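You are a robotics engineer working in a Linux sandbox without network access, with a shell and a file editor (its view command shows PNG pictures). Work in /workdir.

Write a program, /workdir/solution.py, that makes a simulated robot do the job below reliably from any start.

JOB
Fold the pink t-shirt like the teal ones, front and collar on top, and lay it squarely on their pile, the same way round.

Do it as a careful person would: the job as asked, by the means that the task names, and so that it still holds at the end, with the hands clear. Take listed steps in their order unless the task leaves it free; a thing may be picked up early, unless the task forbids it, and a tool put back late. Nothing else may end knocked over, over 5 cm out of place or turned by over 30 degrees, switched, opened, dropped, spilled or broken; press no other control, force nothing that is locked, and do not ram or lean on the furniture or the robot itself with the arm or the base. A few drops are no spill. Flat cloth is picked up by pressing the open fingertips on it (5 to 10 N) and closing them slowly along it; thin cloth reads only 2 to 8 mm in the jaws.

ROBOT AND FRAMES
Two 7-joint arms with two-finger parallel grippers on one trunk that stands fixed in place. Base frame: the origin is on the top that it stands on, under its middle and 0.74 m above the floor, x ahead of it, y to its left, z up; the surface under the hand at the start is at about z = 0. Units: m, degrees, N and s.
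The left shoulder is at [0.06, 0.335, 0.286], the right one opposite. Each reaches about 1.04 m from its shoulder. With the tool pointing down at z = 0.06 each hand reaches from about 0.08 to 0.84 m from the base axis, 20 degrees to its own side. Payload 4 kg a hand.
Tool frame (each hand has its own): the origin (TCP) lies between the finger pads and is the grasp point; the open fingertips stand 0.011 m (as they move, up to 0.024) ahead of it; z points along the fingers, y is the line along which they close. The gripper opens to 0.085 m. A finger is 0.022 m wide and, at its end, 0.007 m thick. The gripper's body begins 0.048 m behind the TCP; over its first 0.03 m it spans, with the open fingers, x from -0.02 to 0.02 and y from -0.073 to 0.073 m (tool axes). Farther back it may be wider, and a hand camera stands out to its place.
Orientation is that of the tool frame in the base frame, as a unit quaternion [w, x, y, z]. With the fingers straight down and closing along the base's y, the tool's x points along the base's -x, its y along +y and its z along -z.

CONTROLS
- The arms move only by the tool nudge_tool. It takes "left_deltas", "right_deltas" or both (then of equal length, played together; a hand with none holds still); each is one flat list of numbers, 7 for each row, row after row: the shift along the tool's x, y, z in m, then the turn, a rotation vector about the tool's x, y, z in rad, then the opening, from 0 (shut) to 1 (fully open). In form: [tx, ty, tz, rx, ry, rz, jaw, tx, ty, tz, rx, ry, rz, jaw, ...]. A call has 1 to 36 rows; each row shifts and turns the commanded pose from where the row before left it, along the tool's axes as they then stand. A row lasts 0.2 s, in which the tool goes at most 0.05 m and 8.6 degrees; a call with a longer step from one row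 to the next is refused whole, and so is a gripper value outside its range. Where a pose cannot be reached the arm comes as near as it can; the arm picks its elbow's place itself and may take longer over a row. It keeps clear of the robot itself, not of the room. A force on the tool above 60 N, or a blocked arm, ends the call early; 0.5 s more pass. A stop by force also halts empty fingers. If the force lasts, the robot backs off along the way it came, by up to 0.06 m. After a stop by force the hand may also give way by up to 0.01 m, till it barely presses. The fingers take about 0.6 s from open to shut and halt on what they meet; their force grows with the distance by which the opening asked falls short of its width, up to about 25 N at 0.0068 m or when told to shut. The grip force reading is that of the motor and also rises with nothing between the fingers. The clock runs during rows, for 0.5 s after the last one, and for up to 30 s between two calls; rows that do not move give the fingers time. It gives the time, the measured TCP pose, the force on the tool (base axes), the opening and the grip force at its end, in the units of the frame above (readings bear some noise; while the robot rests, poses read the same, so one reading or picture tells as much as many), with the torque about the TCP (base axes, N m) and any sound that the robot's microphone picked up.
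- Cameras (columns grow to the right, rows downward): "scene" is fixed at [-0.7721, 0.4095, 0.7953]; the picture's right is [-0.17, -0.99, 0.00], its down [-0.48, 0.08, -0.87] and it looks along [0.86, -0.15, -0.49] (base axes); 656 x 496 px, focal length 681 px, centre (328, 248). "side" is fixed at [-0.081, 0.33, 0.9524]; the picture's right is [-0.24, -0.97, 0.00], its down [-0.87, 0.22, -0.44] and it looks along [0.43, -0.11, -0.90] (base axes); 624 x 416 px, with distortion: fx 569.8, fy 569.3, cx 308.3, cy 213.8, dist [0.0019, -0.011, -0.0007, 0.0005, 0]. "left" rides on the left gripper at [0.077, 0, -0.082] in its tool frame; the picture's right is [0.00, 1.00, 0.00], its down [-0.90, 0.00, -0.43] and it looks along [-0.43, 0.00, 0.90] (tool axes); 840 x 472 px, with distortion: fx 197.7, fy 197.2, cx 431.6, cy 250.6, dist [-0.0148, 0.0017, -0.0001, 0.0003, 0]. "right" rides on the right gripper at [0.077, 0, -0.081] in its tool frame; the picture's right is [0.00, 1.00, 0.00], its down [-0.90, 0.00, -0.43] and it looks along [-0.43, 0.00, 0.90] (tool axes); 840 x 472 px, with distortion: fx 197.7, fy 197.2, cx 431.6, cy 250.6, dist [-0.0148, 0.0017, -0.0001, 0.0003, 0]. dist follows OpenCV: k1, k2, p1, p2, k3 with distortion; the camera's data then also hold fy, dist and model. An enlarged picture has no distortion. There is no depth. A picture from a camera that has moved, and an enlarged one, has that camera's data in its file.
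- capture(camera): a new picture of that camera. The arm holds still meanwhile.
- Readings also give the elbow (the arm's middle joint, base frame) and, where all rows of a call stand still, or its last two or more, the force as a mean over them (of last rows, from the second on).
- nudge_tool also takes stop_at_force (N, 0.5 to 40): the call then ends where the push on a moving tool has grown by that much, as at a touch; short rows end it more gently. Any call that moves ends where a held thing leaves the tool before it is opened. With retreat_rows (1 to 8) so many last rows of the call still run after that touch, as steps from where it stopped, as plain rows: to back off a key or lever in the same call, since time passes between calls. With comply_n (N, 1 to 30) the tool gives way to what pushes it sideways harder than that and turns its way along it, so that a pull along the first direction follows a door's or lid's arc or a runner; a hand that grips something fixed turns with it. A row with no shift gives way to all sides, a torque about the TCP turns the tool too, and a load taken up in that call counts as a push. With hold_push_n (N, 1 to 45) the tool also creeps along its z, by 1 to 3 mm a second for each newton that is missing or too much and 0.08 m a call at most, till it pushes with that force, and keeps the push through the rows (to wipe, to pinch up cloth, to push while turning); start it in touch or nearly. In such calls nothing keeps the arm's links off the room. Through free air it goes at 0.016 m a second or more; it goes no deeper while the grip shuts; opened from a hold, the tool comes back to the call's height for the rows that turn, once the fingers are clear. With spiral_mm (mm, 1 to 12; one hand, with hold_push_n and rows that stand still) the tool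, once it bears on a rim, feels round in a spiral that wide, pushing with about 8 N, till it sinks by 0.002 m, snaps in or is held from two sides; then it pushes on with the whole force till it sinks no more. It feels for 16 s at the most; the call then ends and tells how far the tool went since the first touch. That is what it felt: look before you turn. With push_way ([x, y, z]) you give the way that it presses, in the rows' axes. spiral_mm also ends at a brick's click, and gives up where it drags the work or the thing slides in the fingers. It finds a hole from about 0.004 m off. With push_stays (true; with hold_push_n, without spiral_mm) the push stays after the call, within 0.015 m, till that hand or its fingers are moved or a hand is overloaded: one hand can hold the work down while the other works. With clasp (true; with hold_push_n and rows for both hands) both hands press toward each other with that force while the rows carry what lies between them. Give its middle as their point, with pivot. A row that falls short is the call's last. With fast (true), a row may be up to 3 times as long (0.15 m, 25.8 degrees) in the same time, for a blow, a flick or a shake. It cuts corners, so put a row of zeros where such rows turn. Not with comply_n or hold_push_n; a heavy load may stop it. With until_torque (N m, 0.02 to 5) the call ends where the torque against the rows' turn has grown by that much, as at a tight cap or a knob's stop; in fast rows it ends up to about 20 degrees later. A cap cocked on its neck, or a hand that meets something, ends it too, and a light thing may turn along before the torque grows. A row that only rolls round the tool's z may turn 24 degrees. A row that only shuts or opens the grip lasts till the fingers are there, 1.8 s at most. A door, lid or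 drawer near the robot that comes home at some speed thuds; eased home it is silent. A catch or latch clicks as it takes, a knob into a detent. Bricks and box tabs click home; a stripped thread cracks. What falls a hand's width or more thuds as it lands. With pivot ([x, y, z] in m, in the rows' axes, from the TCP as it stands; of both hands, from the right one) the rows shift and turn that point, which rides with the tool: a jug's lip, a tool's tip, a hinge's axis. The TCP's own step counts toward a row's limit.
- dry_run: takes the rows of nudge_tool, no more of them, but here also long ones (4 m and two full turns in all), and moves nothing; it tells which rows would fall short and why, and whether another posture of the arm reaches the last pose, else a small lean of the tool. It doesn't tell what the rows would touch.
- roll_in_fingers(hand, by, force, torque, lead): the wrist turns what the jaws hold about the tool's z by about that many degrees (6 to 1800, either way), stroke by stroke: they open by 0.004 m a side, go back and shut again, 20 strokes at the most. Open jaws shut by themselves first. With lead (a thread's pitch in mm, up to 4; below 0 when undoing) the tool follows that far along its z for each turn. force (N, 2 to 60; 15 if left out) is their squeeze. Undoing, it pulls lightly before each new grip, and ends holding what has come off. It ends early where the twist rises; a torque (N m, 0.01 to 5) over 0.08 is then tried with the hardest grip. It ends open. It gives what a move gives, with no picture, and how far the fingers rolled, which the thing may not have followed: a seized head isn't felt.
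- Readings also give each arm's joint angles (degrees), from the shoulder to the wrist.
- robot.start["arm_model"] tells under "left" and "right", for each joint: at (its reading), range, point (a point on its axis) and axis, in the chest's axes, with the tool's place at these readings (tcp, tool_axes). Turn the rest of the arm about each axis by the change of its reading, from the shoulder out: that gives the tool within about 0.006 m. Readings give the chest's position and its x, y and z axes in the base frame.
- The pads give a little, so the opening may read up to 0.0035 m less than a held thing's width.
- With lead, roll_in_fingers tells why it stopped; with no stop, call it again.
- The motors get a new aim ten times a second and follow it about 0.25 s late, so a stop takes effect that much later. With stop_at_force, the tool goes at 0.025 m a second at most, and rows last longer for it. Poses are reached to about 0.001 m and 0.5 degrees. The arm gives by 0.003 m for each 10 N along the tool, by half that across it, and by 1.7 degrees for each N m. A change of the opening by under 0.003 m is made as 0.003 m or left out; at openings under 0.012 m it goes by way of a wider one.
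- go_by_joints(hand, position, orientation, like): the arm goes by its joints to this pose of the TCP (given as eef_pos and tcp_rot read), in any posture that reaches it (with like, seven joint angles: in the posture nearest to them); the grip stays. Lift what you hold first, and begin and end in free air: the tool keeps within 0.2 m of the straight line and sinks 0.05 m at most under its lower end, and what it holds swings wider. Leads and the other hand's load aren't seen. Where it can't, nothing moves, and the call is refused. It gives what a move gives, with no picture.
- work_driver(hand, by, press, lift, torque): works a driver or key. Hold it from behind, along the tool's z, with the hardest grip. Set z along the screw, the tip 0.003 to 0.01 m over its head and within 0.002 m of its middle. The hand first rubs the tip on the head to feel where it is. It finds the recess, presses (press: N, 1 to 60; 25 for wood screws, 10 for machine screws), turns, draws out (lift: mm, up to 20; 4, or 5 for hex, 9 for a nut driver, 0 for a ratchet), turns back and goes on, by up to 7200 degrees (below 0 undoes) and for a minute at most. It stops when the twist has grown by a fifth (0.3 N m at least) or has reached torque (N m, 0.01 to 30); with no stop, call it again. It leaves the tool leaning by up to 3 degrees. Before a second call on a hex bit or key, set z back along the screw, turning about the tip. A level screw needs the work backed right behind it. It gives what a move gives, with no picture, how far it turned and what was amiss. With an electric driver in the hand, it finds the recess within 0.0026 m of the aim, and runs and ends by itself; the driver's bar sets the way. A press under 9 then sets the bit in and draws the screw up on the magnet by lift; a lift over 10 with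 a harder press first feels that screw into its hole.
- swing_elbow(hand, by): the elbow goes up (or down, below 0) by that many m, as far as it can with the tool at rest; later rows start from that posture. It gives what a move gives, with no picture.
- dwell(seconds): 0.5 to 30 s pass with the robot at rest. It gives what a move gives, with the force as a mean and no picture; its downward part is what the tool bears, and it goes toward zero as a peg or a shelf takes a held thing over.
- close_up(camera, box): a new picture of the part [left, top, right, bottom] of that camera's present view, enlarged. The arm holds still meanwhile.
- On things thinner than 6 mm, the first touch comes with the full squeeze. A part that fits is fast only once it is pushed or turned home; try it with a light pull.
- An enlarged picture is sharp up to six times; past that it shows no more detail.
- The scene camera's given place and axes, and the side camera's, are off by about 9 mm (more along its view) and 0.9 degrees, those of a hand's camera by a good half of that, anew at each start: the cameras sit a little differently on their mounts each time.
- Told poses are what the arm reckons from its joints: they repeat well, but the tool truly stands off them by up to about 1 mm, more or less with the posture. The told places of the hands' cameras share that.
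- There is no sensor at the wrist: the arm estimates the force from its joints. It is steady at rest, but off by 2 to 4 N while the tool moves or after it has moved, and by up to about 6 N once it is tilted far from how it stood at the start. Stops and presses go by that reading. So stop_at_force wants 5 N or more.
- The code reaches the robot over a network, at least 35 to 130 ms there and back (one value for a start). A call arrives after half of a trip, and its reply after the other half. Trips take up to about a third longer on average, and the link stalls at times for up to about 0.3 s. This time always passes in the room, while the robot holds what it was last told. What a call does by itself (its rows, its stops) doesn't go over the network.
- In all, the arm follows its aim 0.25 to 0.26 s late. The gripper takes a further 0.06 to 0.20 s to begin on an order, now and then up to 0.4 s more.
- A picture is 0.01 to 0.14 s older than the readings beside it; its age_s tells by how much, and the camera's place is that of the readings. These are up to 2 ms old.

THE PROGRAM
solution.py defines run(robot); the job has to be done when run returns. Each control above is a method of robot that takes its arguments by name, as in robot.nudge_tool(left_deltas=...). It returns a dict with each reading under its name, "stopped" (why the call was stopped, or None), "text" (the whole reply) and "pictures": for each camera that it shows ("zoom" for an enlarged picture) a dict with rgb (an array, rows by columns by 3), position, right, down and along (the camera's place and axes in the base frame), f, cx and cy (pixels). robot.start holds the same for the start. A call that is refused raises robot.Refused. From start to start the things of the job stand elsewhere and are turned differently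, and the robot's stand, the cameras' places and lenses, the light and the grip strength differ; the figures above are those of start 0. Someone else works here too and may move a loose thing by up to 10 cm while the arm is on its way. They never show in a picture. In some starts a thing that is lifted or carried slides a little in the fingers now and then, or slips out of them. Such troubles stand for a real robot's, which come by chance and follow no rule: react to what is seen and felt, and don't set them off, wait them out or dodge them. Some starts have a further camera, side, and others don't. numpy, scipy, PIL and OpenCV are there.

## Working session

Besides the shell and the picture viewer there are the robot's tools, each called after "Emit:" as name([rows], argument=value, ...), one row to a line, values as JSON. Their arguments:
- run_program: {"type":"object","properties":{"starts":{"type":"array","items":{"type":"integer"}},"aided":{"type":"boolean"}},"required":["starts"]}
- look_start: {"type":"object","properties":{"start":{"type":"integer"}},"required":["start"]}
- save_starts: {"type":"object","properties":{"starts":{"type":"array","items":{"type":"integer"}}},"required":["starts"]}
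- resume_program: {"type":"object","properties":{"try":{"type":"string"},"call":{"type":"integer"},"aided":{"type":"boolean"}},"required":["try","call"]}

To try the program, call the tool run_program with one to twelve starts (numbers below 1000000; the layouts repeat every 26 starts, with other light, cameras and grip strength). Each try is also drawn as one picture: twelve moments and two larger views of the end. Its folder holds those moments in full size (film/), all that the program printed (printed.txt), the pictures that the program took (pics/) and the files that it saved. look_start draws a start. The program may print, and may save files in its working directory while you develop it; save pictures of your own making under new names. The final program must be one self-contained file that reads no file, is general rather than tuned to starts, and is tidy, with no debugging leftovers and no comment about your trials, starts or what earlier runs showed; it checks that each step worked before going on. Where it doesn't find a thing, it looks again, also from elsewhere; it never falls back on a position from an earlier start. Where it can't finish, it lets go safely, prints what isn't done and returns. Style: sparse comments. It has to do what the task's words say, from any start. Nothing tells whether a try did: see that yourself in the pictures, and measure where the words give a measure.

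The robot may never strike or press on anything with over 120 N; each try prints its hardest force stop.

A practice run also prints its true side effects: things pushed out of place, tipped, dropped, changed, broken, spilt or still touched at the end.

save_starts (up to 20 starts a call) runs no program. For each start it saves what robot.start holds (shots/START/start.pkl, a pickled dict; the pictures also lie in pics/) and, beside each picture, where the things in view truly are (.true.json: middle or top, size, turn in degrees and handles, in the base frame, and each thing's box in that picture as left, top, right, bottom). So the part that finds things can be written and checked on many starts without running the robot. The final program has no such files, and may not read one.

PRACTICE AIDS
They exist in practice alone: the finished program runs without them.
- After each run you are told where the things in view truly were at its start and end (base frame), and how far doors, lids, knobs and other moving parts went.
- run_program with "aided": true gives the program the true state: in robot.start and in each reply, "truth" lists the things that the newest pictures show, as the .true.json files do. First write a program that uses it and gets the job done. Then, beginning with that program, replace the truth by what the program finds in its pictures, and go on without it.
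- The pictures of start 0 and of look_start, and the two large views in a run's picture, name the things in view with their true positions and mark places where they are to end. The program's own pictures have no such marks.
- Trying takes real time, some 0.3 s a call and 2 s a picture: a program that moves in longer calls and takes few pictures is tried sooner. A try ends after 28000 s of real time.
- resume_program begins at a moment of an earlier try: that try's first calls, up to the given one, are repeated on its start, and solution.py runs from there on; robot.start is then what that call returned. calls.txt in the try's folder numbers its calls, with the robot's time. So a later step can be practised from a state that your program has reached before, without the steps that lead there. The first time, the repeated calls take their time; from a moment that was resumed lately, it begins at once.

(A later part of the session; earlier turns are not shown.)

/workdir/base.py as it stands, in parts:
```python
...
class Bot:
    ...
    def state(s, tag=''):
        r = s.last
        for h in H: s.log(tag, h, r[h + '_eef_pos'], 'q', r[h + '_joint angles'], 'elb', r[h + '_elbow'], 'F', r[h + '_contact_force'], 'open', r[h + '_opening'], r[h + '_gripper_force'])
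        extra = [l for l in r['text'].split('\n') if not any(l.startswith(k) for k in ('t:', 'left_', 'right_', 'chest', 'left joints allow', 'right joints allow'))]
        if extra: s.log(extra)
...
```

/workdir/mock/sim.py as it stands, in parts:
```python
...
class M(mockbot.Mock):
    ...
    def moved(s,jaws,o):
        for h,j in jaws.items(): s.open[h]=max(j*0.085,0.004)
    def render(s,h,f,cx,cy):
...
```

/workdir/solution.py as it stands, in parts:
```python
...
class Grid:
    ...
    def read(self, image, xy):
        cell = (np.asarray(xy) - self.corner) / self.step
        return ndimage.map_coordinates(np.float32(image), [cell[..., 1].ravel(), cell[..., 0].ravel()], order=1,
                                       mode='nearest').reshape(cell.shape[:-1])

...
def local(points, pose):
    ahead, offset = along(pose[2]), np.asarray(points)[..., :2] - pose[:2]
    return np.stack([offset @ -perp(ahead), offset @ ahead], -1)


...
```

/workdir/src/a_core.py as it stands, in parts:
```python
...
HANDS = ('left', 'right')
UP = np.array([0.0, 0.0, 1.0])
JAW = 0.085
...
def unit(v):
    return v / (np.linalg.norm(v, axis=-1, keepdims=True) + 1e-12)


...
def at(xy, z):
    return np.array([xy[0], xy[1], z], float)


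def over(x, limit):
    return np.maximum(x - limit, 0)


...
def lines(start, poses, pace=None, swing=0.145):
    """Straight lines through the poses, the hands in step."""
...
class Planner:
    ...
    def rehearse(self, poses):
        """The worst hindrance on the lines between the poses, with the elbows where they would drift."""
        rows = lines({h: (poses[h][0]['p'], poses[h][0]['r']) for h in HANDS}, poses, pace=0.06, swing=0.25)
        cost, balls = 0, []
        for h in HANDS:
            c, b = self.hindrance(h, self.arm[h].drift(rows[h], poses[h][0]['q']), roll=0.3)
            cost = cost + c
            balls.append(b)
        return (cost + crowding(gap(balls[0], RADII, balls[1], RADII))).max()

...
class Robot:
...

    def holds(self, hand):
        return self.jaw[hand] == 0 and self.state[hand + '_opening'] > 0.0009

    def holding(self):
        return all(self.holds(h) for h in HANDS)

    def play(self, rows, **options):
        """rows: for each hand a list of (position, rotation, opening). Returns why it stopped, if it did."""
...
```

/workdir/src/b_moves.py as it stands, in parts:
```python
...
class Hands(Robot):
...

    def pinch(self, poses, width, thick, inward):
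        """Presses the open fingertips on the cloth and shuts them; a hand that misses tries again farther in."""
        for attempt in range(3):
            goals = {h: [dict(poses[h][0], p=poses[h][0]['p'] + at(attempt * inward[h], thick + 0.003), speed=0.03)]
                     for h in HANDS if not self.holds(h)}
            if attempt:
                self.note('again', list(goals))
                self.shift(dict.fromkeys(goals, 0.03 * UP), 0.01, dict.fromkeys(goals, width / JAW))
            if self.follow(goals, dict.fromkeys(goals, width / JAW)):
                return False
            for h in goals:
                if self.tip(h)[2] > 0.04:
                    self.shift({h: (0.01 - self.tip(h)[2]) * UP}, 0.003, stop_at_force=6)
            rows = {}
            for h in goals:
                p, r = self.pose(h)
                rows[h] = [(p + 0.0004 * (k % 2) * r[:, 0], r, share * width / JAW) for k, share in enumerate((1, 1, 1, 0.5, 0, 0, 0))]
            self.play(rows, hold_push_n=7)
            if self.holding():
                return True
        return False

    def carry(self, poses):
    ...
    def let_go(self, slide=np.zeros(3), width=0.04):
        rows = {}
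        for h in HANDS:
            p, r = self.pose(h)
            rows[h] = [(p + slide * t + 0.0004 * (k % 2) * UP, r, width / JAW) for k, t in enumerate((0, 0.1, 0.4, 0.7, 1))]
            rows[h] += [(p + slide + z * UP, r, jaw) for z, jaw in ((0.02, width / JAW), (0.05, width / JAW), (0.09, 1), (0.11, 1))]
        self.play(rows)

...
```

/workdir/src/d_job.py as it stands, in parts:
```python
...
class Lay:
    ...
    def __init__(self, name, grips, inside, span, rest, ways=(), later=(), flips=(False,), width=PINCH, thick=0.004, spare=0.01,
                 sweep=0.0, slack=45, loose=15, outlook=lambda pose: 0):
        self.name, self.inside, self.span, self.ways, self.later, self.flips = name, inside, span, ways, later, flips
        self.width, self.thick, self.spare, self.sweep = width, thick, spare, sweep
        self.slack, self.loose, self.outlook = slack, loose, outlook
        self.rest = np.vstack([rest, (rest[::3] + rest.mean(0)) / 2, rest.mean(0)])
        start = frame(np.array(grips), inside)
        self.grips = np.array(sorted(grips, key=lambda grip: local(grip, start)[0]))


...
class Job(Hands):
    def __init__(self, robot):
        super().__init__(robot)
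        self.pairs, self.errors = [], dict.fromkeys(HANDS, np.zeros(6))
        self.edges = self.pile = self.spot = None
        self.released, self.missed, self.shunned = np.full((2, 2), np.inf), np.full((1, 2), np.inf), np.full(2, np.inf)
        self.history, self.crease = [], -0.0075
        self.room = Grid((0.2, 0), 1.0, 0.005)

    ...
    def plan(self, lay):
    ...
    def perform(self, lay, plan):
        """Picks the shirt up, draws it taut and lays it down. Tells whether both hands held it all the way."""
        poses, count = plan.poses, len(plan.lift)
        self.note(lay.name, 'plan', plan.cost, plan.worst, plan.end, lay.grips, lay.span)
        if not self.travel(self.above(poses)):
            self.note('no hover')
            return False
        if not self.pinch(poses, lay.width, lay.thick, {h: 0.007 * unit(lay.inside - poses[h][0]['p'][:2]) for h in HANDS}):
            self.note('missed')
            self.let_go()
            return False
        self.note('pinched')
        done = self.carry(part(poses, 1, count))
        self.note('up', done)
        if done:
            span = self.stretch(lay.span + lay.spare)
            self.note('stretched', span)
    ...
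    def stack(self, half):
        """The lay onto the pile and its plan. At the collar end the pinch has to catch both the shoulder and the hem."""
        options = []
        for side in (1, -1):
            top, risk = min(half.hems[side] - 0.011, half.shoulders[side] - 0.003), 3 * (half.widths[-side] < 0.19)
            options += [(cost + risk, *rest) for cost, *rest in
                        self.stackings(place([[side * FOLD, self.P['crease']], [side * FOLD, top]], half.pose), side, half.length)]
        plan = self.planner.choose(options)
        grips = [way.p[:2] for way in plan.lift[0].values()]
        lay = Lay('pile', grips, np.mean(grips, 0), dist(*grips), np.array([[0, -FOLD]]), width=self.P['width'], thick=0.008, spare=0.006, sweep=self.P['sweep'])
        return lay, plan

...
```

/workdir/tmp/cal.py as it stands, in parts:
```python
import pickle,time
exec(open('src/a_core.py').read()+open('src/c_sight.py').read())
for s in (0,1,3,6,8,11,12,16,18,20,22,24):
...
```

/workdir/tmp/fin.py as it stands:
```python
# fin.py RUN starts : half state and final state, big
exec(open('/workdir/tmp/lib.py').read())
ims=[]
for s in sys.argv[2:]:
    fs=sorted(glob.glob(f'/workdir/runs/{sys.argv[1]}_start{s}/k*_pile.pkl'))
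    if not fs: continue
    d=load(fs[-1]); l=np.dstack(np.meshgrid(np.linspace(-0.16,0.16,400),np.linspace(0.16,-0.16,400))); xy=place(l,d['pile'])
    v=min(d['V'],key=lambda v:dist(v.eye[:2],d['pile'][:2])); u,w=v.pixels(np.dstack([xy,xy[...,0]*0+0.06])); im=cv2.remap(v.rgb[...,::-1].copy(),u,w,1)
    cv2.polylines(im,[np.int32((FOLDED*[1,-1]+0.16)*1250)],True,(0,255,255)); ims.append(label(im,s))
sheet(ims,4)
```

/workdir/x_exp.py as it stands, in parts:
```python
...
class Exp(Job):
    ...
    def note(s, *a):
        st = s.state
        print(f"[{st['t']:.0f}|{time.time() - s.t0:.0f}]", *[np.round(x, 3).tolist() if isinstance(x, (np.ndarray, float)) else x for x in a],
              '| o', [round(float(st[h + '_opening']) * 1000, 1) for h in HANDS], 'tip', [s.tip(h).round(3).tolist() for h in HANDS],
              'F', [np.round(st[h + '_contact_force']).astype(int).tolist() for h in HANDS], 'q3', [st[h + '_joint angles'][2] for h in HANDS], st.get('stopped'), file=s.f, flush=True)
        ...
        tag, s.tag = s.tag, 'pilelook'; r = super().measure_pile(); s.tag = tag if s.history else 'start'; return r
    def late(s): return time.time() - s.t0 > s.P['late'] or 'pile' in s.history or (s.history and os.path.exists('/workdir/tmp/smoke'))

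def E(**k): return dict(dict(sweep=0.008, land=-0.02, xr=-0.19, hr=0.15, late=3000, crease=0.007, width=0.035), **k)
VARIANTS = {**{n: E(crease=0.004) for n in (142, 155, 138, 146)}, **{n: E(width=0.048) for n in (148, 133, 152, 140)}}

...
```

View /workdir/tmp/m.jpg

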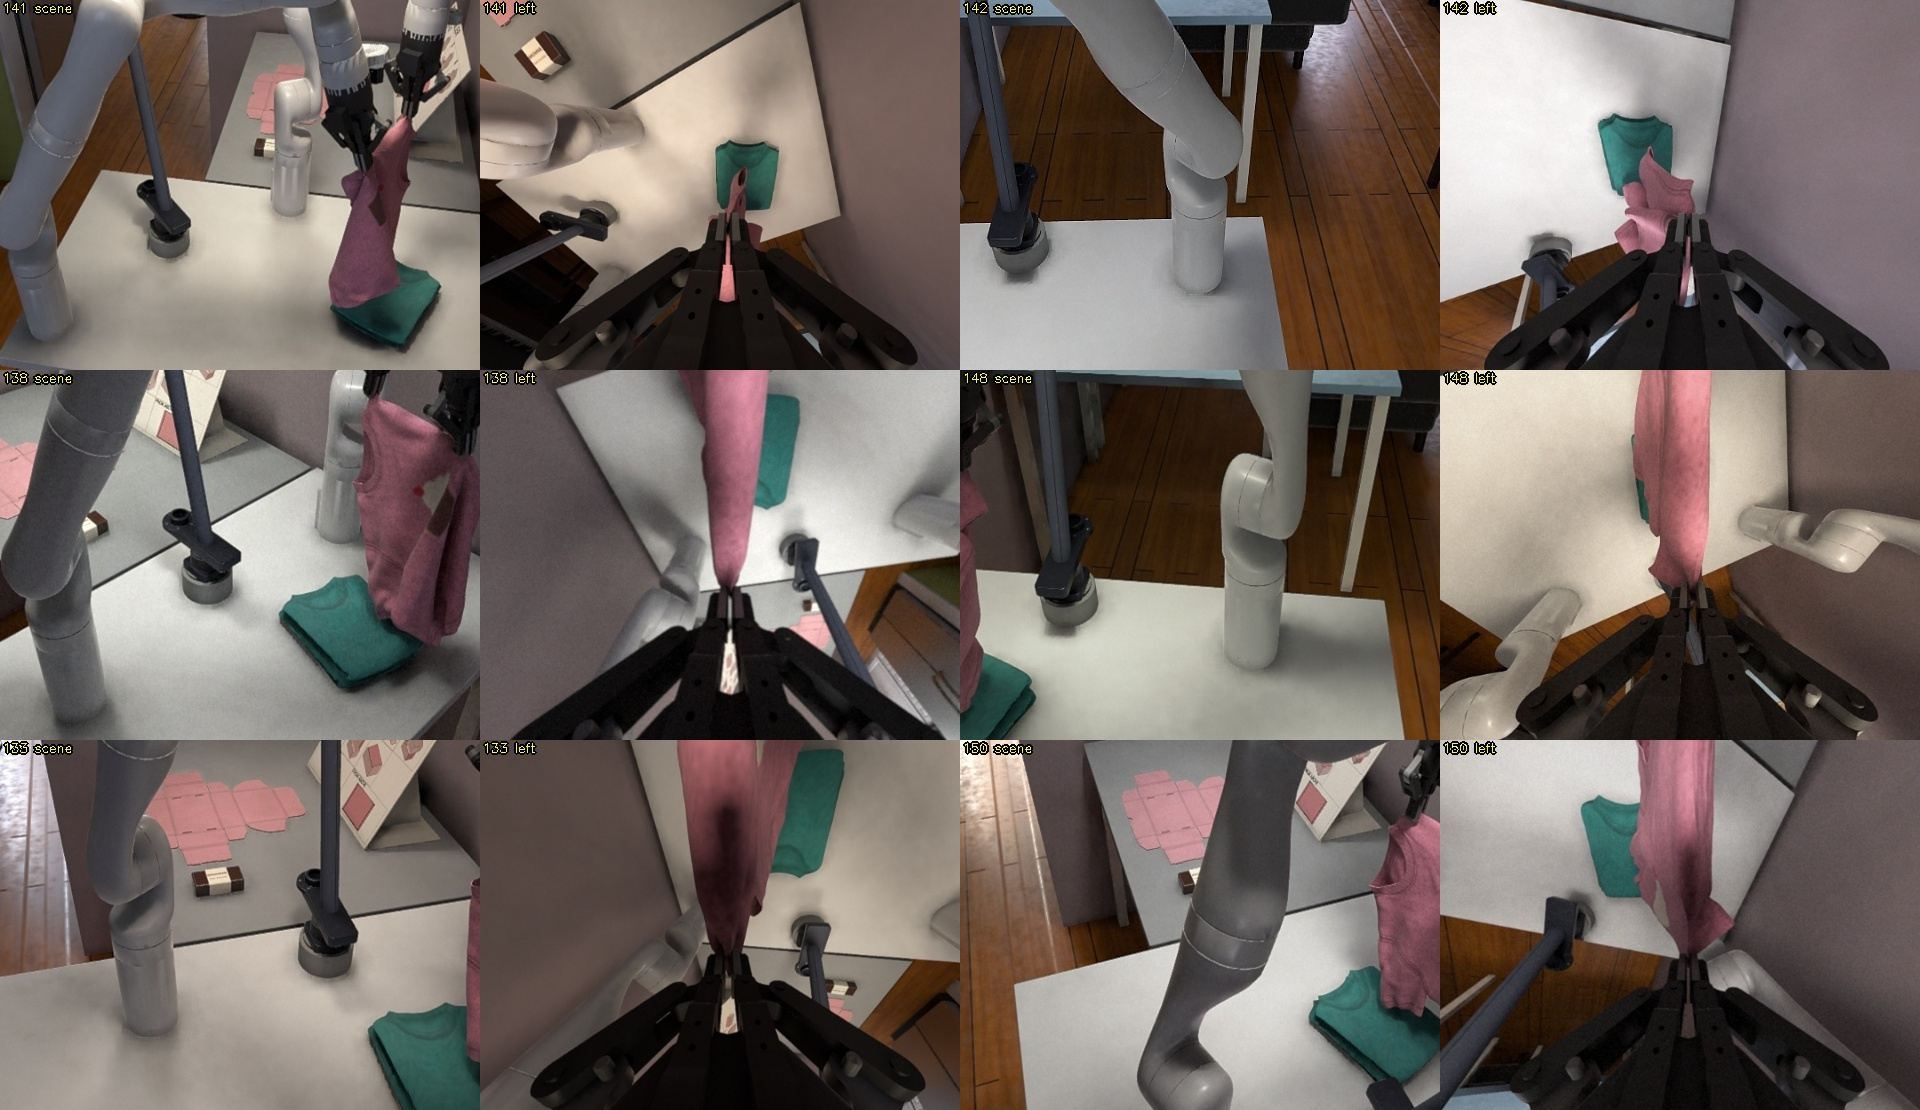

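```bash
cd /workdir; cp -r src tmp/src_016; python3 - <<'E'
def sub(f,*pairs):
    s=open(f).read()
    for a,b in pairs:
        assert s.count(a)==1,(f,a,s.count(a)); s=s.replace(a,b)
    open(f,'w').write(s)
sub('src/a_core.py',
("""    def holds(self, hand):
        return self.jaw[hand] == 0 and self.state[hand + '_opening'] > 0.0009
""","""    def holds(self, hand, least=0.0009):
        return self.jaw[hand] == 0 and self.state[hand + '_opening'] > least
"""),
("""        rows = lines({h: (poses[h][0]['p'], poses[h][0]['r']) for h in HANDS}, poses, pace=0.06, swing=0.25)
""","""        poses = {h: path + [dict(path[-1], p=path[-1]['p'] + 0.08 * UP)] for h, path in poses.items()}
        rows = lines({h: (poses[h][0]['p'], poses[h][0]['r']) for h in HANDS}, poses, pace=0.06, swing=0.25)
"""))
sub('src/b_moves.py',
('''    def pinch(self, poses, width, thick, inward):
        """Presses the open fingertips on the cloth and shuts them; a hand that misses tries again farther in."""
        for attempt in range(3):
            goals = {h: [dict(poses[h][0], p=poses[h][0]['p'] + at(attempt * inward[h], thick + 0.003), speed=0.03)]
                     for h in HANDS if not self.holds(h)}
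            if attempt:
                self.note('again', list(goals))
''','''    def pinch(self, poses, width, thick, inward, least):
        """Presses the open fingertips on the cloth and shuts them. A hand that has caught less than `least` tries again
        with wider jaws, and farther in if it has caught nothing."""
        offset = dict.fromkeys(HANDS, np.zeros(2))
        for attempt in range(3):
            todo = [h for h in HANDS if not self.holds(h, least[h])]
            if not todo:
                break
            if attempt:
                self.note('again', todo)
                width += 0.006
                offset.update({h: offset[h] + inward[h] for h in todo if not self.holds(h)})
            goals = {h: [dict(poses[h][0], p=poses[h][0]['p'] + at(offset[h], thick + 0.003), speed=0.03)] for h in todo}
            if attempt:
'''),
('''            self.play(rows, hold_push_n=7)
            if self.holding():
                return True
        return False
''','''            self.play(rows, hold_push_n=7)
        return self.holding()
'''),
("for z, jaw in ((0.02, width / JAW), (0.05, width / JAW), (0.09, 1), (0.11, 1))]","for z, jaw in ((0.02, width / JAW), (0.05, width / JAW), (0.08, 1), (0.1, 1))]"))
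sub('src/d_job.py',
("""sweep=0.0, slack=45, loose=15, outlook=lambda pose: 0):""","""sweep=0.0, slack=45, loose=15, outlook=lambda pose: 0, least=lambda grip: 0.0009):"""),
("""self.slack, self.loose, self.outlook = slack, loose, outlook""","""self.slack, self.loose, self.outlook, self.least = slack, loose, outlook, least"""),
("self.history, self.crease = [], -0.0075","self.history, self.crease = [], -0.005"),
("""        if not self.pinch(poses, lay.width, lay.thick, {h: 0.007 * unit(lay.inside - poses[h][0]['p'][:2]) for h in HANDS}):
""","""        grips = {h: way.p[:2] for h, way in plan.lift[0].items()}
        if not self.pinch(poses, lay.width, lay.thick, {h: 0.007 * unit(lay.inside - p) for h, p in grips.items()},
                          {h: lay.least(p) for h, p in grips.items()}):
"""),
("""width=self.P['width'], thick=0.008, spare=0.006, sweep=self.P['sweep'])""","""width=self.P['width'], thick=0.008, spare=0.006, sweep=self.P['sweep'],
                  least=lambda grip: 0.0034 if local(grip, half.pose)[1] > 0.1 else self.P['least'])"""))
sub('x_exp.py',
("crease=0.007, width=0.035","crease=0.01, width=0.048, least=0.003"),
("VARIANTS = {**{n: E(crease=0.004) for n in (142, 155, 138, 146)}, **{n: E(width=0.048) for n in (148, 133, 152, 140)}}","VARIANTS = {n: E(width=0.058) for n in range(157, 200, 2)}"))
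E
sed -i 's/s.open\[h\]=max(j\*0.085,0.004)/s.open[h]=max(j*0.085,0.004)/' mock/sim.py
cat src/[a-d]_*.py x_exp.py > solution.py; bash mock/all.sh
```

```text
0 robot 177 real 16 ends:23/1.3 hem:20/0.0 half:11/0.0 pile:11/0.3 (result None |)
2 robot 161 real 15 ends:9/0.0 hem:10/0.1 half:7/0.0 pile:9/0.3 (result None |)
4 robot 161 real 16 ends:9/0.0 hem:9/0.1 half:8/0.0 pile:8/0.0 (result None |)
6 robot 164 real 18 ends:21/0.8 hem:33/1.0 half:13/0.3 pile:10/1.2 (result None |)
8 robot 168 real 20 ends:22/3.3 hem:38/0.2 half:11/0.9 pile:6/0.1 (result None |)
10 robot 186 real 22 ends:14/0.1 hem:26/0.1 half:10/0.0 pile:7/0.0 (result None |)
12 robot 162 real 17 ends:16/0.5 hem:10/0.5 half:8/0.0 pile:10/0.4 (result None |)
14 robot 175 real 18 ends:11/0.0 hem:19/0.1 half:8/0.1 pile:11/0.5 (result None |)
16 robot 170 real 18 ends:14/0.8 hem:21/0.7 half:6/0.0 pile:7/0.0 (result None |)
18 robot 160 real 18 ends:20/2.1 hem:23/0.0 half:11/0.2 pile:8/0.3 (result None |)
20 robot 178 real 22 ends:18/0.3 hem:26/0.0 half:9/0.0 pile:7/0.0 (result None |)
22 robot 163 real 15 ends:17/0.0 hem:32/0.3 half:13/0.2 pile:5/0.3 (result None |)
24 robot 170 real 16 ends:9/0.0 hem:16/0.1 half:6/0.0 pile:7/0.0 (result None |)
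1 robot 164 real 18 ends:11/0.0 hem:30/0.1 half:10/0.0 pile:9/0.2 (result None |)
3 robot 167 real 17 ends:19/0.1 hem:31/0.0 half:9/0.0 pile:7/0.3 (result None |)
5 robot 174 real 16 ends:9/0.0 hem:12/0.1 half:7/0.0 pile:10/0.1 (result None |)
7 robot 163 real 16 ends:10/0.0 hem:11/1.7 half:7/0.0 pile:9/0.2 (result None |)
9 robot 161 real 18 ends:20/0.0 hem:33/0.3 half:11/0.3 pile:7/0.3 (result None |)
11 robot 164 real 14 ends:21/0.1 hem:43/0.0 half:8/0.4 pile:6/0.0 (result None |)
13 robot 175 real 18 ends:9/0.0 hem:13/0.5 half:7/0.0 pile:11/2.1 (result None |)
15 robot 165 real 18 ends:20/0.0 hem:37/0.3 half:11/0.1 pile:5/0.0 (result None |)
MOCK: short right 0.0035 [ 55.  76. -28.   4.   5.  80. -40.] 161 [0.42 0.42 0.18]
17 robot 171 real 19 ends:9/0.0 hem:13/0.5 half:9/0.0 pile:16/3.9 (result None |)
19 robot 166 real 17 ends:10/0.1 hem:13/0.5 half:6/0.0 pile:8/0.4 (result None |)
21 robot 202 real 20 ends:9/0.0 hem:10/0.1 half:13/0.0 (option pile 7.984) half:19/1.4 pile:9/0.4 (result None |)
23 robot 159 real 15 ends:9/0.0 hem:11/0.1 half:7/0.0 pile:7/0.0 (result None |)
25 robot 177 real 19 ends:16/0.8 hem:14/0.1 half:9/0.0 pile:12/1.0 (result None |)
```

```bash
cd /workdir; cat > tmp/sub.py <<'E'
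def sub(f,*pairs):
    s=open('/workdir/'+f).read()
    for a,b in pairs:
        assert s.count(a)==1,(f,a,s.count(a)); s=s.replace(a,b)
    open('/workdir/'+f,'w').write(s)
E
python3 - <<'E'
exec(open('/workdir/tmp/sub.py').read())
sub('src/a_core.py',
("""        poses = {h: path + [dict(path[-1], p=path[-1]['p'] + 0.08 * UP)] for h, path in poses.items()}
""",""))
sub('src/b_moves.py',
("""            rows[h] += [(p + slide + z * UP, r, jaw) for z, jaw in ((0.02, width / JAW), (0.05, width / JAW), (0.08, 1), (0.1, 1))]
""","""            rows[h] += [(p + slide + z * UP - at(r[:2, 2], 0) * over(z, 0.04) / 2, r, jaw)
                        for z, jaw in ((0.02, width / JAW), (0.05, width / JAW), (0.08, 1), (0.1, 1))]
"""))
E
cat src/[a-d]_*.py x_exp.py > solution.py; python3 mock/sim.py 13 21 & python3 mock/sim.py 17 0; wait
```

```text
done None ['ends', 'hem', 'half', 'pile'] 22
13 robot 171 real 22 ends:9/0.0 hem:12/0.1 half:7/0.0 pile:8/0.1 (result None |)
done None ['ends', 'hem', 'half', 'pile'] 22
17 robot 161 real 22 ends:9/0.0 hem:12/0.1 half:9/0.0 pile:7/0.1 (result None |)
done None ['ends', 'hem', 'half', 'pile'] 16
21 robot 164 real 16 ends:9/0.0 hem:10/0.1 half:7/0.0 pile:5/0.4 (result None |)
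done None ['ends', 'hem', 'half', 'pile'] 18
0 robot 174 real 18 ends:22/2.9 hem:20/0.0 half:11/0.0 pile:11/0.3 (result None |)
```

```bash
cd /workdir; sed -i "s/ or 'pile' in s.history//; s/late=3000/late=2500/" x_exp.py; cat src/[a-d]_*.py x_exp.py > solution.py; tail -8 x_exp.py
```

```text
    def late(s): return time.time() - s.t0 > s.P['late'] or (s.history and os.path.exists('/workdir/tmp/smoke'))

def E(**k): return dict(dict(sweep=0.008, land=-0.02, xr=-0.19, hr=0.15, late=2500, crease=0.01, width=0.048, least=0.003), **k)
VARIANTS = {n: E(width=0.058) for n in range(157, 200, 2)}

def run(robot):
    n = int(os.getcwd().split('start')[-1]); s = Exp(robot, VARIANTS.get(n, E()))
    r = s.work(); s.note('result', r); print('done', r, s.history, round(time.time() - s.t0))
```

Emit:
run_program(starts=[157,161,163,165,167,181,158,160,164,168,170,178])

```text
start 157: the program ran to its end; ended at 205 s after 70 calls; force stops 0; side effects: none; picture: runs/017_start157/film.png
truly, at the start (base frame, m): pink t-shirt middle [0.205, -0.03, 0.028], its own corners (two of the hem, then the upper outer ends) [[0.27, -0.031, 0.002], [0.221, 0.046, 0.002], [0.184, 0.065, 0.001], [0.268, -0.098, 0.001]], the middle of its top edge [0.103, -0.034, 0.002], 20% lying open
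truly, at the end (base frame, m): pink t-shirt middle [0.301, 0.29, 0.055], its own corners (two of the hem, then the upper outer ends) [[0.194, 0.269, 0.043], [0.222, 0.324, 0.048], [0.283, 0.285, 0.057], [0.287, 0.32, 0.042]], the middle of its top edge [0.188, 0.287, 0.052], 27% lying open; folded teal t-shirt middle [0.295, 0.294, 0.031], turned 89.0 degrees; folded teal t-shirt middle [0.285, 0.292, 0.01], turned 87.0 degrees
done None ['ends', 'hem', 'half', 'pile'] 2057

start 161: the program ran to its end; ended at 258 s after 84 calls; force stops 0; side effects: none; picture: runs/017_start161/film.png
truly, at the start (base frame, m): pink t-shirt middle [0.259, -0.121, 0.028], its own corners (two of the hem, then the upper outer ends) [[0.324, -0.128, 0.002], [0.282, -0.047, 0.002], [0.248, -0.025, 0.001], [0.316, -0.195, 0.001]], the middle of its top edge [0.157, -0.116, 0.002], 20% lying open; folded teal t-shirt middle [0.277, 0.331, 0.031], turned 88.0 degrees; folded teal t-shirt middle [0.267, 0.329, 0.01], turned 86.0 degrees
truly, at the end (base frame, m): pink t-shirt middle [0.291, 0.325, 0.054], its own corners (two of the hem, then the upper outer ends) [[0.193, 0.308, 0.043], [0.23, 0.381, 0.055], [0.29, 0.292, 0.052], [0.264, 0.349, 0.042]], the middle of its top edge [0.182, 0.328, 0.049], 27% lying open; folded teal t-shirt middle [0.277, 0.331, 0.031], turned 88.0 degrees; folded teal t-shirt middle [0.267, 0.329, 0.01], turned 86.0 degrees
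truly, parts that move: pink mailer right inner wall turns from 90 (shut) to 0 (open) degrees: 0 at the start, 0 to 0 on the way, 0 at the end
done None ['ends', 'side', 'hem', 'half', 'pile'] 2344

start 163: the program ran to its end; ended at 200 s after 71 calls; force stops 0; side effects: none; picture: runs/017_start163/film.png
truly, at the start (base frame, m): pink t-shirt middle [0.21, -0.01, 0.028], its own corners (two of the hem, then the upper outer ends) [[0.271, -0.034, 0.002], [0.251, 0.056, 0.002], [0.224, 0.086, 0.001], [0.246, -0.096, 0.001]], the middle of its top edge [0.113, 0.02, 0.002], 20% lying open
truly, at the end (base frame, m): pink t-shirt middle [0.287, 0.414, 0.055], its own corners (two of the hem, then the upper outer ends) [[0.195, 0.379, 0.043], [0.19, 0.426, 0.043], [0.264, 0.389, 0.043], [0.252, 0.452, 0.053]], the middle of its top edge [0.174, 0.396, 0.043], 28% lying open; folded teal t-shirt middle [0.283, 0.405, 0.031], turned 96.0 degrees; folded teal t-shirt middle [0.271, 0.396, 0.01], turned 94.0 degrees
truly, parts that move: pink mailer right inner wall turns from 90 (shut) to 0 (open) degrees: 0 at the start, 0 to 0 on the way, 0 at the end
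done None ['ends', 'hem', 'half', 'pile'] 2161

start 165: the program ran to its end; ended at 215 s after 73 calls; force stops 0; side effects: none; picture: runs/017_start165/film.png
truly, at the start (base frame, m): pink t-shirt middle [0.317, -0.293, 0.028], its own corners (two of the hem, then the upper outer ends) [[0.379, -0.314, 0.002], [0.354, -0.226, 0.002], [0.324, -0.197, 0.001], [0.358, -0.377, 0.001]], the middle of its top edge [0.218, -0.269, 0.002], 21% lying open; folded teal t-shirt middle [0.238, 0.083, 0.031], turned 66.0 degrees; folded teal t-shirt middle [0.229, 0.078, 0.01], turned 64.0 degrees
truly, at the end (base frame, m): pink t-shirt middle [0.238, 0.069, 0.054], its own corners (two of the hem, then the upper outer ends) [[0.145, 0.101, 0.043], [0.179, 0.143, 0.043], [0.217, 0.056, 0.055], [0.237, 0.109, 0.042]], the middle of its top edge [0.134, 0.113, 0.055], 29% lying open; folded teal t-shirt middle [0.238, 0.083, 0.031], turned 66.0 degrees; folded teal t-shirt middle [0.229, 0.078, 0.01], turned 64.0 degrees
done None ['ends', 'hem', 'half', 'pile'] 2321

start 167: the program ran to its end; ended at 271 s after 89 calls; force stops 0; side effects: none; picture: runs/017_start167/film.png
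truly, at the start (base frame, m): pink t-shirt middle [0.177, 0.015, 0.028], its own corners (two of the hem, then the upper outer ends) [[0.184, -0.05, 0.002], [0.254, 0.008, 0.002], [0.268, 0.047, 0.001], [0.117, -0.056, 0.001]], the middle of its top edge [0.16, 0.116, 0.002], 20% lying open; folded teal t-shirt middle [0.433, 0.31, 0.031], turned 20.0 degrees; folded teal t-shirt middle [0.424, 0.313, 0.01], turned 17.0 degrees
truly, at the end (base frame, m): pink t-shirt middle [0.207, 0.021, 0.007], its own corners (two of the hem, then the upper outer ends) [[0.301, 0.174, 0.011], [0.27, -0.094, 0.005], [0.209, -0.168, 0.009], [0.221, 0.235, 0.003]], the middle of its top edge [0.323, 0.017, 0.002], 51% lying open
truly, parts that move: pink mailer right inner wall turns from 90 (shut) to 0 (open) degrees: 0 at the start, 0 to 0 on the way, 0 at the end; pink mailer right wall top turns from 90 (shut) to 0 (open) degrees: 0 at the start, 0 to 0 on the way, 0 at the end; pink mailer right front ear turns from 90 (shut) to 0 (open) degrees: -0 at the start, -0 to -0 on the way, -0 at the end; pink mailer right outer wall turns from 90 (shut) to 0 (open) degrees: -0 at the start, -0 to -0 on the way, -0 at the end
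done the pink shirt is not finished: it is not on the pile ['ends', 'hem', 'shoulders', 'hem', 'half'] 2606

start 181: the program ran to its end; ended at 238 s after 75 calls; force stops 0; side effects: none; picture: runs/017_start181/film.png
truly, at the start (base frame, m): pink t-shirt middle [0.187, 0.154, 0.028], its own corners (two of the hem, then the upper outer ends) [[0.135, 0.194, 0.002], [0.13, 0.102, 0.002], [0.148, 0.065, 0.001], [0.177, 0.246, 0.001]], the middle of its top edge [0.272, 0.097, 0.002], 20% lying open; wrapped brownie middle [0.705, 0.0, 0.014], turned -90.0 degrees
truly, at the end (base frame, m): pink t-shirt middle [0.254, -0.361, 0.055], its own corners (two of the hem, then the upper outer ends) [[0.348, -0.365, 0.043], [0.343, -0.426, 0.043], [0.267, -0.341, 0.053], [0.281, -0.388, 0.042]], the middle of its top edge [0.362, -0.392, 0.043], 28% lying open; folded teal t-shirt middle [0.262, -0.366, 0.031], turned -100.0 degrees; folded teal t-shirt middle [0.272, -0.368, 0.01], turned -103.0 degrees
truly, parts that move: pink mailer right inner wall turns from 90 (shut) to 0 (open) degrees: 0 at the start, 0 to 0 on the way, 0 at the end; pink mailer right wall top turns from 90 (shut) to 0 (open) degrees: 0 at the start, 0 to 0 on the way, 0 at the end; pink mailer right front ear turns from 90 (shut) to 0 (open) degrees: -0 at the start, -0 to -0 on the way, -0 at the end; pink mailer right outer wall turns from 90 (shut) to 0 (open) degrees: -0 at the start, -0 to -0 on the way, -0 at the end; pink mailer right back ear turns from 90 (shut) to 0 (open) degrees: 0 at the start, 0 to 0 on the way, 0 at the end; pink mailer right lid wing turns from 90 (shut) to 0 (open) degrees: 0 at the start, 0 to 0 on the way, 0 at the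 end
done None ['ends', 'hem', 'half', 'pile'] 2257

start 158: the program ran to its end; ended at 277 s after 93 calls; force stops 0; side effects: none; picture: runs/017_start158/film.png
truly, at the start (base frame, m): pink t-shirt middle [0.282, -0.033, 0.028], its own corners (two of the hem, then the upper outer ends) [[0.346, -0.049, 0.002], [0.314, 0.038, 0.002], [0.283, 0.064, 0.001], [0.329, -0.114, 0.001]], the middle of its top edge [0.181, -0.015, 0.002], 20% lying open; folded teal t-shirt middle [0.284, 0.344, 0.031], turned 84.0 degrees; folded teal t-shirt middle [0.274, 0.347, 0.01], turned 82.0 degrees
truly, at the end (base frame, m): pink t-shirt middle [0.292, 0.347, 0.056], its own corners (two of the hem, then the upper outer ends) [[0.191, 0.316, 0.043], [0.216, 0.339, 0.043], [0.268, 0.342, 0.049], [0.279, 0.389, 0.065]], the middle of its top edge [0.185, 0.349, 0.046], 26% lying open; folded teal t-shirt middle [0.284, 0.344, 0.031], turned 84.0 degrees; folded teal t-shirt middle [0.274, 0.347, 0.01], turned 82.0 degrees
done None ['ends', 'ends', 'ends', 'half', 'pile'] 2616

start 160: the program ran to its end; ended at 211 s after 70 calls; force stops 0; side effects: none; picture: runs/017_start160/film.png
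truly, at the start (base frame, m): pink t-shirt middle [0.297, -0.022, 0.028], its own corners (two of the hem, then the upper outer ends) [[0.36, -0.039, 0.002], [0.331, 0.048, 0.002], [0.3, 0.074, 0.001], [0.342, -0.104, 0.001]], the middle of its top edge [0.197, -0.002, 0.002], 20% lying open; folded teal t-shirt middle [0.331, 0.36, 0.031], turned 65.0 degrees; folded teal t-shirt middle [0.322, 0.355, 0.01], turned 62.0 degrees
truly, at the end (base frame, m): pink t-shirt middle [0.343, 0.352, 0.055], its own corners (two of the hem, then the upper outer ends) [[0.268, 0.394, 0.043], [0.271, 0.408, 0.043], [0.306, 0.338, 0.052], [0.345, 0.382, 0.043]], the middle of its top edge [0.233, 0.395, 0.043], 29% lying open; folded teal t-shirt middle [0.331, 0.36, 0.031], turned 65.0 degrees; folded teal t-shirt middle [0.322, 0.355, 0.01], turned 62.0 degrees
truly, parts that move: pink mailer right inner wall turns from 90 (shut) to 0 (open) degrees: 0 at the start, 0 to 0 on the way, 0 at the end
done None ['ends', 'hem', 'half', 'pile'] 2128

start 164: the program ran to its end; ended at 219 s after 69 calls; force stops 0; side effects: none; picture: runs/017_start164/film.png
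truly, at the start (base frame, m): pink t-shirt middle [0.205, -0.194, 0.028], its own corners (two of the hem, then the upper outer ends) [[0.27, -0.191, 0.002], [0.215, -0.117, 0.002], [0.178, -0.101, 0.001], [0.273, -0.258, 0.001]], the middle of its top edge [0.103, -0.206, 0.002], 20% lying open; folded teal t-shirt middle [0.269, 0.111, 0.031], turned 78.0 degrees; folded teal t-shirt middle [0.259, 0.113, 0.01], turned 75.0 degrees
truly, at the end (base frame, m): pink t-shirt middle [0.286, -0.242, 0.004], its own corners (two of the hem, then the upper outer ends) [[0.493, -0.369, 0.008], [0.178, -0.452, 0.013], [0.03, -0.214, 0.002], [0.474, -0.068, 0.003]], the middle of its top edge [0.223, -0.057, 0.002], 90% lying open
truly, parts that move: pink mailer right inner wall turns from 90 (shut) to 0 (open) degrees: 0 at the start, 0 to 0 on the way, 0 at the end; pink mailer right wall top turns from 90 (shut) to 0 (open) degrees: 0 at the start, 0 to 0 on the way, 0 at the end
done the pink shirt is not finished: it is not on the pile ['ends', 'side', 'ends', 'hem'] 2595

start 168: the program ran to its end; ended at 212 s after 72 calls; force stops 0; side effects: none; picture: runs/017_start168/film.png
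truly, at the start (base frame, m): pink t-shirt middle [0.177, 0.084, 0.028], its own corners (two of the hem, then the upper outer ends) [[0.114, 0.101, 0.002], [0.144, 0.014, 0.002], [0.175, -0.013, 0.001], [0.131, 0.165, 0.001]], the middle of its top edge [0.277, 0.065, 0.002], 21% lying open
truly, at the end (base frame, m): pink t-shirt middle [0.25, -0.304, 0.054], its own corners (two of the hem, then the upper outer ends) [[0.349, -0.304, 0.047], [0.352, -0.338, 0.043], [0.262, -0.261, 0.051], [0.275, -0.337, 0.043]], the middle of its top edge [0.361, -0.309, 0.051], 27% lying open; folded teal t-shirt middle [0.263, -0.307, 0.031], turned -92.0 degrees; folded teal t-shirt middle [0.273, -0.306, 0.01], turned -95.0 degrees
truly, parts that move: pink mailer right inner wall turns from 90 (shut) to 0 (open) degrees: 0 at the start, 0 to 0 on the way, 0 at the end; pink mailer right wall top turns from 90 (shut) to 0 (open) degrees: 0 at the start, 0 to 0 on the way, 0 at the end; pink mailer right front ear turns from 90 (shut) to 0 (open) degrees: -0 at the start, -0 to -0 on the way, -0 at the end; pink mailer right outer wall turns from 90 (shut) to 0 (open) degrees: -0 at the start, -0 to -0 on the way, -0 at the end; pink mailer right back ear turns from 90 (shut) to 0 (open) degrees: 0 at the start, 0 to 0 on the way, 0 at the end
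done None ['ends', 'hem', 'half', 'pile'] 2009

start 170: the program ran to its end; ended at 220 s after 71 calls; force stops 0; side effects: none; picture: runs/017_start170/film.png
truly, at the start (base frame, m): pink t-shirt middle [0.226, -0.008, 0.028], its own corners (two of the hem, then the upper outer ends) [[0.282, -0.041, 0.002], [0.276, 0.051, 0.002], [0.253, 0.085, 0.001], [0.248, -0.098, 0.001]], the middle of its top edge [0.134, 0.037, 0.002], 20% lying open; folded teal t-shirt middle [0.296, 0.271, 0.031], turned 104.0 degrees; folded teal t-shirt middle [0.286, 0.259, 0.01], turned 101.0 degrees
truly, at the end (base frame, m): pink t-shirt middle [0.303, 0.27, 0.054], its own corners (two of the hem, then the upper outer ends) [[0.205, 0.246, 0.043], [0.208, 0.305, 0.043], [0.294, 0.24, 0.055], [0.279, 0.285, 0.044]], the middle of its top edge [0.199, 0.244, 0.054], 28% lying open; folded teal t-shirt middle [0.296, 0.271, 0.031], turned 104.0 degrees; folded teal t-shirt middle [0.286, 0.259, 0.01], turned 101.0 degrees
done None ['ends', 'hem', 'half', 'pile'] 2322

start 178: the program ran to its end; ended at 211 s after 74 calls; force stops 0; side effects: none; picture: runs/017_start178/film.png
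truly, at the start (base frame, m): pink t-shirt middle [0.25, -0.195, 0.028], its own corners (two of the hem, then the upper outer ends) [[0.315, -0.204, 0.002], [0.275, -0.122, 0.002], [0.241, -0.099, 0.001], [0.305, -0.271, 0.001]], the middle of its top edge [0.148, -0.188, 0.002], 21% lying open; folded teal t-shirt middle [0.26, 0.065, 0.031], turned 122.0 degrees; folded teal t-shirt middle [0.255, 0.06, 0.01], turned 120.0 degrees
truly, at the end (base frame, m): pink t-shirt middle [0.268, 0.063, 0.056], its own corners (two of the hem, then the upper outer ends) [[0.188, 0.023, 0.043], [0.199, 0.065, 0.055], [0.262, 0.01, 0.058], [0.242, 0.069, 0.042]], the middle of its top edge [0.172, 0.006, 0.047], 28% lying open; folded teal t-shirt middle [0.26, 0.065, 0.031], turned 122.0 degrees; folded teal t-shirt middle [0.255, 0.06, 0.01], turned 120.0 degrees
done None ['ends', 'hem', 'half', 'pile'] 2134
```

```bash
cd /workdir; for d in runs/017_*; do echo "== $d"; grep -E "STOP|REFUSED|NOROUTE|SHORT|missed|again|back|no hover|moved|flaws \[\]" $d/log.txt | cut -c1-200; done;  python3 tmp/fin.py 017 157 161 163 165 181 158 160 168 170 178; python3 tmp/an1.py 017
```

```text
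== runs/017_start157
[204|2057] flaws [] [-0.105, -0.109, 0.089, 0.119, 0.002, 0.003, 0.012, 0.003, 0.907, -0.004, 0.02, 0.051] | o [85.1, 84.8] tip [[0.246, 0.306, 0.318], [0.402, 0.139, 0.318]] F [[2, -3, -2], [-1, 0, 1
== runs/017_start158
[101|1190] again ['left'] | o [0.8, 4.0] tip [[0.298, -0.041, 0.008], [0.36, -0.335, 0.004]] F [[-2, -2, 7], [0, 1, 8]] q3 [-0.7, 1.1] None
[159|1888] STOP t: 159.1
[277|2616] flaws [] [-0.089, -0.113, 0.097, 0.11, 0.009, 0.002, 0.014, 0.001, 0.882, -0.008, 0.006, 0.07] | o [84.7, 85.1] tip [[0.235, 0.406, 0.318], [0.317, 0.241, 0.318]] F [[1, 0, 0], [0, 2, -2]] 
== runs/017_start160
[211|2128] flaws [] [-0.097, -0.119, 0.092, 0.113, 0.002, 0.002, 0.013, 0.002, 0.915, -0.007, 0.013, 0.046] | o [85.0, 85.0] tip [[0.27, 0.372, 0.318], [0.352, 0.206, 0.318]] F [[0, 1, 0], [0, 0, 0]] 
== runs/017_start161
[258|2344] flaws [] [-0.102, -0.115, 0.09, 0.105, 0.003, 0.001, 0.009, 0.001, 0.94, -0.002, 0.013, 0.01] | o [85.3, 85.3] tip [[0.223, 0.341, 0.318], [0.305, 0.175, 0.319]] F [[0, 1, -2], [1, -1, 2]] 
== runs/017_start163
[200|2161] flaws [] [-0.083, -0.112, 0.106, 0.117, 0.003, 0.002, 0.012, 0.002, 0.916, -0.006, 0.017, 0.006] | o [85.3, 85.3] tip [[0.229, 0.473, 0.318], [0.312, 0.308, 0.239]] F [[1, -3, 0], [1, -1, -
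== runs/017_start164
[68|823] SHORT t: 68.4
[70|855] SHORT t: 70.5
[106|1619] STOP t: 105.8
[157|2130] SHORT t: 157.4
== runs/017_start165
[214|2321] flaws [] [-0.105, -0.112, 0.091, 0.117, 0.004, 0.001, 0.011, 0.002, 0.92, -0.006, 0.016, 0.034] | o [85.3, 85.3] tip [[0.252, 0.089, 0.318], [0.176, -0.08, 0.318]] F [[0, -1, 0], [1, 0, 1]]
== runs/017_start167
[139|1766] STOP t: 138.6
[142|1804] again ['right'] | o [1.9, 0.0] tip [[0.132, 0.214, 0.01], [0.374, 0.159, 0.026]] F [[1, 2, 8], [0, 1, 2]] q3 [-2.0, -2.4] None
== runs/017_start168
[212|2009] flaws [] [-0.098, -0.122, 0.091, 0.11, 0.002, 0.002, 0.012, 0.001, 0.92, 0.002, 0.019, -0.011] | o [85.2, 85.2] tip [[0.277, -0.158, 0.318], [0.195, -0.324, 0.318]] F [[1, 0, -1], [1, 1, -1
== runs/017_start170
[220|2322] flaws [] [-0.097, -0.113, 0.091, 0.112, 0.001, 0.002, 0.01, 0.002, 0.934, -0.001, 0.017, -0.021] | o [84.9, 85.2] tip [[0.247, 0.288, 0.318], [0.329, 0.123, 0.319]] F [[0, -1, 1], [0, -1, -
== runs/017_start178
[210|2134] flaws [] [-0.104, -0.117, 0.094, 0.107, 0.004, 0.005, 0.01, 0.005, 0.887, 0.003, 0.008, 0.008] | o [85.1, 85.1] tip [[0.294, 0.083, 0.319], [0.221, -0.083, 0.318]] F [[-2, 1, -2], [-1, 2, -
== runs/017_start181
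[238|2257] flaws [] [-0.102, -0.118, 0.095, 0.113, 0.002, 0.002, 0.01, 0.003, 0.908, 0.012, 0.012, -0.094] | o [85.1, 85.1] tip [[0.281, -0.21, 0.319], [0.2, -0.376, 0.318]] F [[-1, -1, 0], [0, 1, 2]]
157 right crease [0.09  0.008] 4.8 3.8 3.8 collar [0.092 0.18 ] 4.8 4.5 4.5 end [ 0.062 -0.102] [0.061 0.085] low -0.109 cherry -0.038 grew 0.0 sh 0.204 hem 0.21 turn 134
158 left crease [-0.091  0.01 ] 6.1 4.7 4.7 collar [-0.091  0.193] 6.1 5.1 4.7 end [-0.067 -0.105] [-0.067  0.085] low -0.113 cherry -0.033 grew 0.006 sh 0.197 hem 0.204 turn -110
160 right crease [0.091 0.011] 7.0 6.2 6.2 collar [0.089 0.189] 6.6 6.2 6.2 end [ 0.065 -0.105] [0.066 0.08 ] low -0.119 cherry -0.038 grew 0.006 sh 0.208 hem 0.213 turn -10
161 right crease [0.09 0.01] 6.0 5.6 5.6 collar [0.092 0.19 ] 6.0 4.8 4.8 end [ 0.061 -0.1  ] [0.061 0.088] low -0.115 cherry -0.045 grew 0.006 sh 0.194 hem 0.209 turn 104
163 left crease [-0.091  0.01 ] 4.9 4.3 4.1 collar [-0.09   0.191] 8.7 8.1 7.5 end [-0.061 -0.105] [-0.062  0.084] low -0.112 cherry -0.037 grew 0.002 sh 0.205 hem 0.205 turn -97
165 right crease [0.09 0.01] 4.8 4.8 4.8 collar [0.091 0.192] 7.1 6.7 6.7 end [ 0.061 -0.104] [0.06  0.084] low -0.112 cherry -0.036 grew 0.004 sh 0.205 hem 0.212 turn 96
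168 left crease [0.09 0.01] 6.8 6.4 6.4 collar [0.089 0.19 ] 6.4 6.0 6.0 end [ 0.067 -0.102] [0.066 0.085] low -0.122 cherry -0.046 grew 0.008 sh 0.195 hem 0.209 turn 28
170 left crease [0.09  0.012] 5.7 3.3 3.3 collar [0.091 0.188] 7.2 6.9 6.9 end [ 0.066 -0.1  ] [0.065 0.084] low -0.113 cherry -0.042 grew 0.007 sh 0.193 hem 0.21 turn 30
178 left crease [0.087 0.011] 6.5 6.1 6.1 collar [0.091 0.196] 6.5 6.1 6.1 end [ 0.067 -0.103] [0.066 0.09 ] low -0.117 cherry -0.037 grew 0.01 sh 0.201 hem 0.208 turn 17
181 left crease [0.091 0.01 ] 6.0 5.3 5.3 collar [0.089 0.193] 6.4 6.0 6.0 end [ 0.063 -0.103] [0.061 0.089] low -0.117 cherry -0.035 grew 0.011 sh 0.199 hem 0.206 turn 35
```

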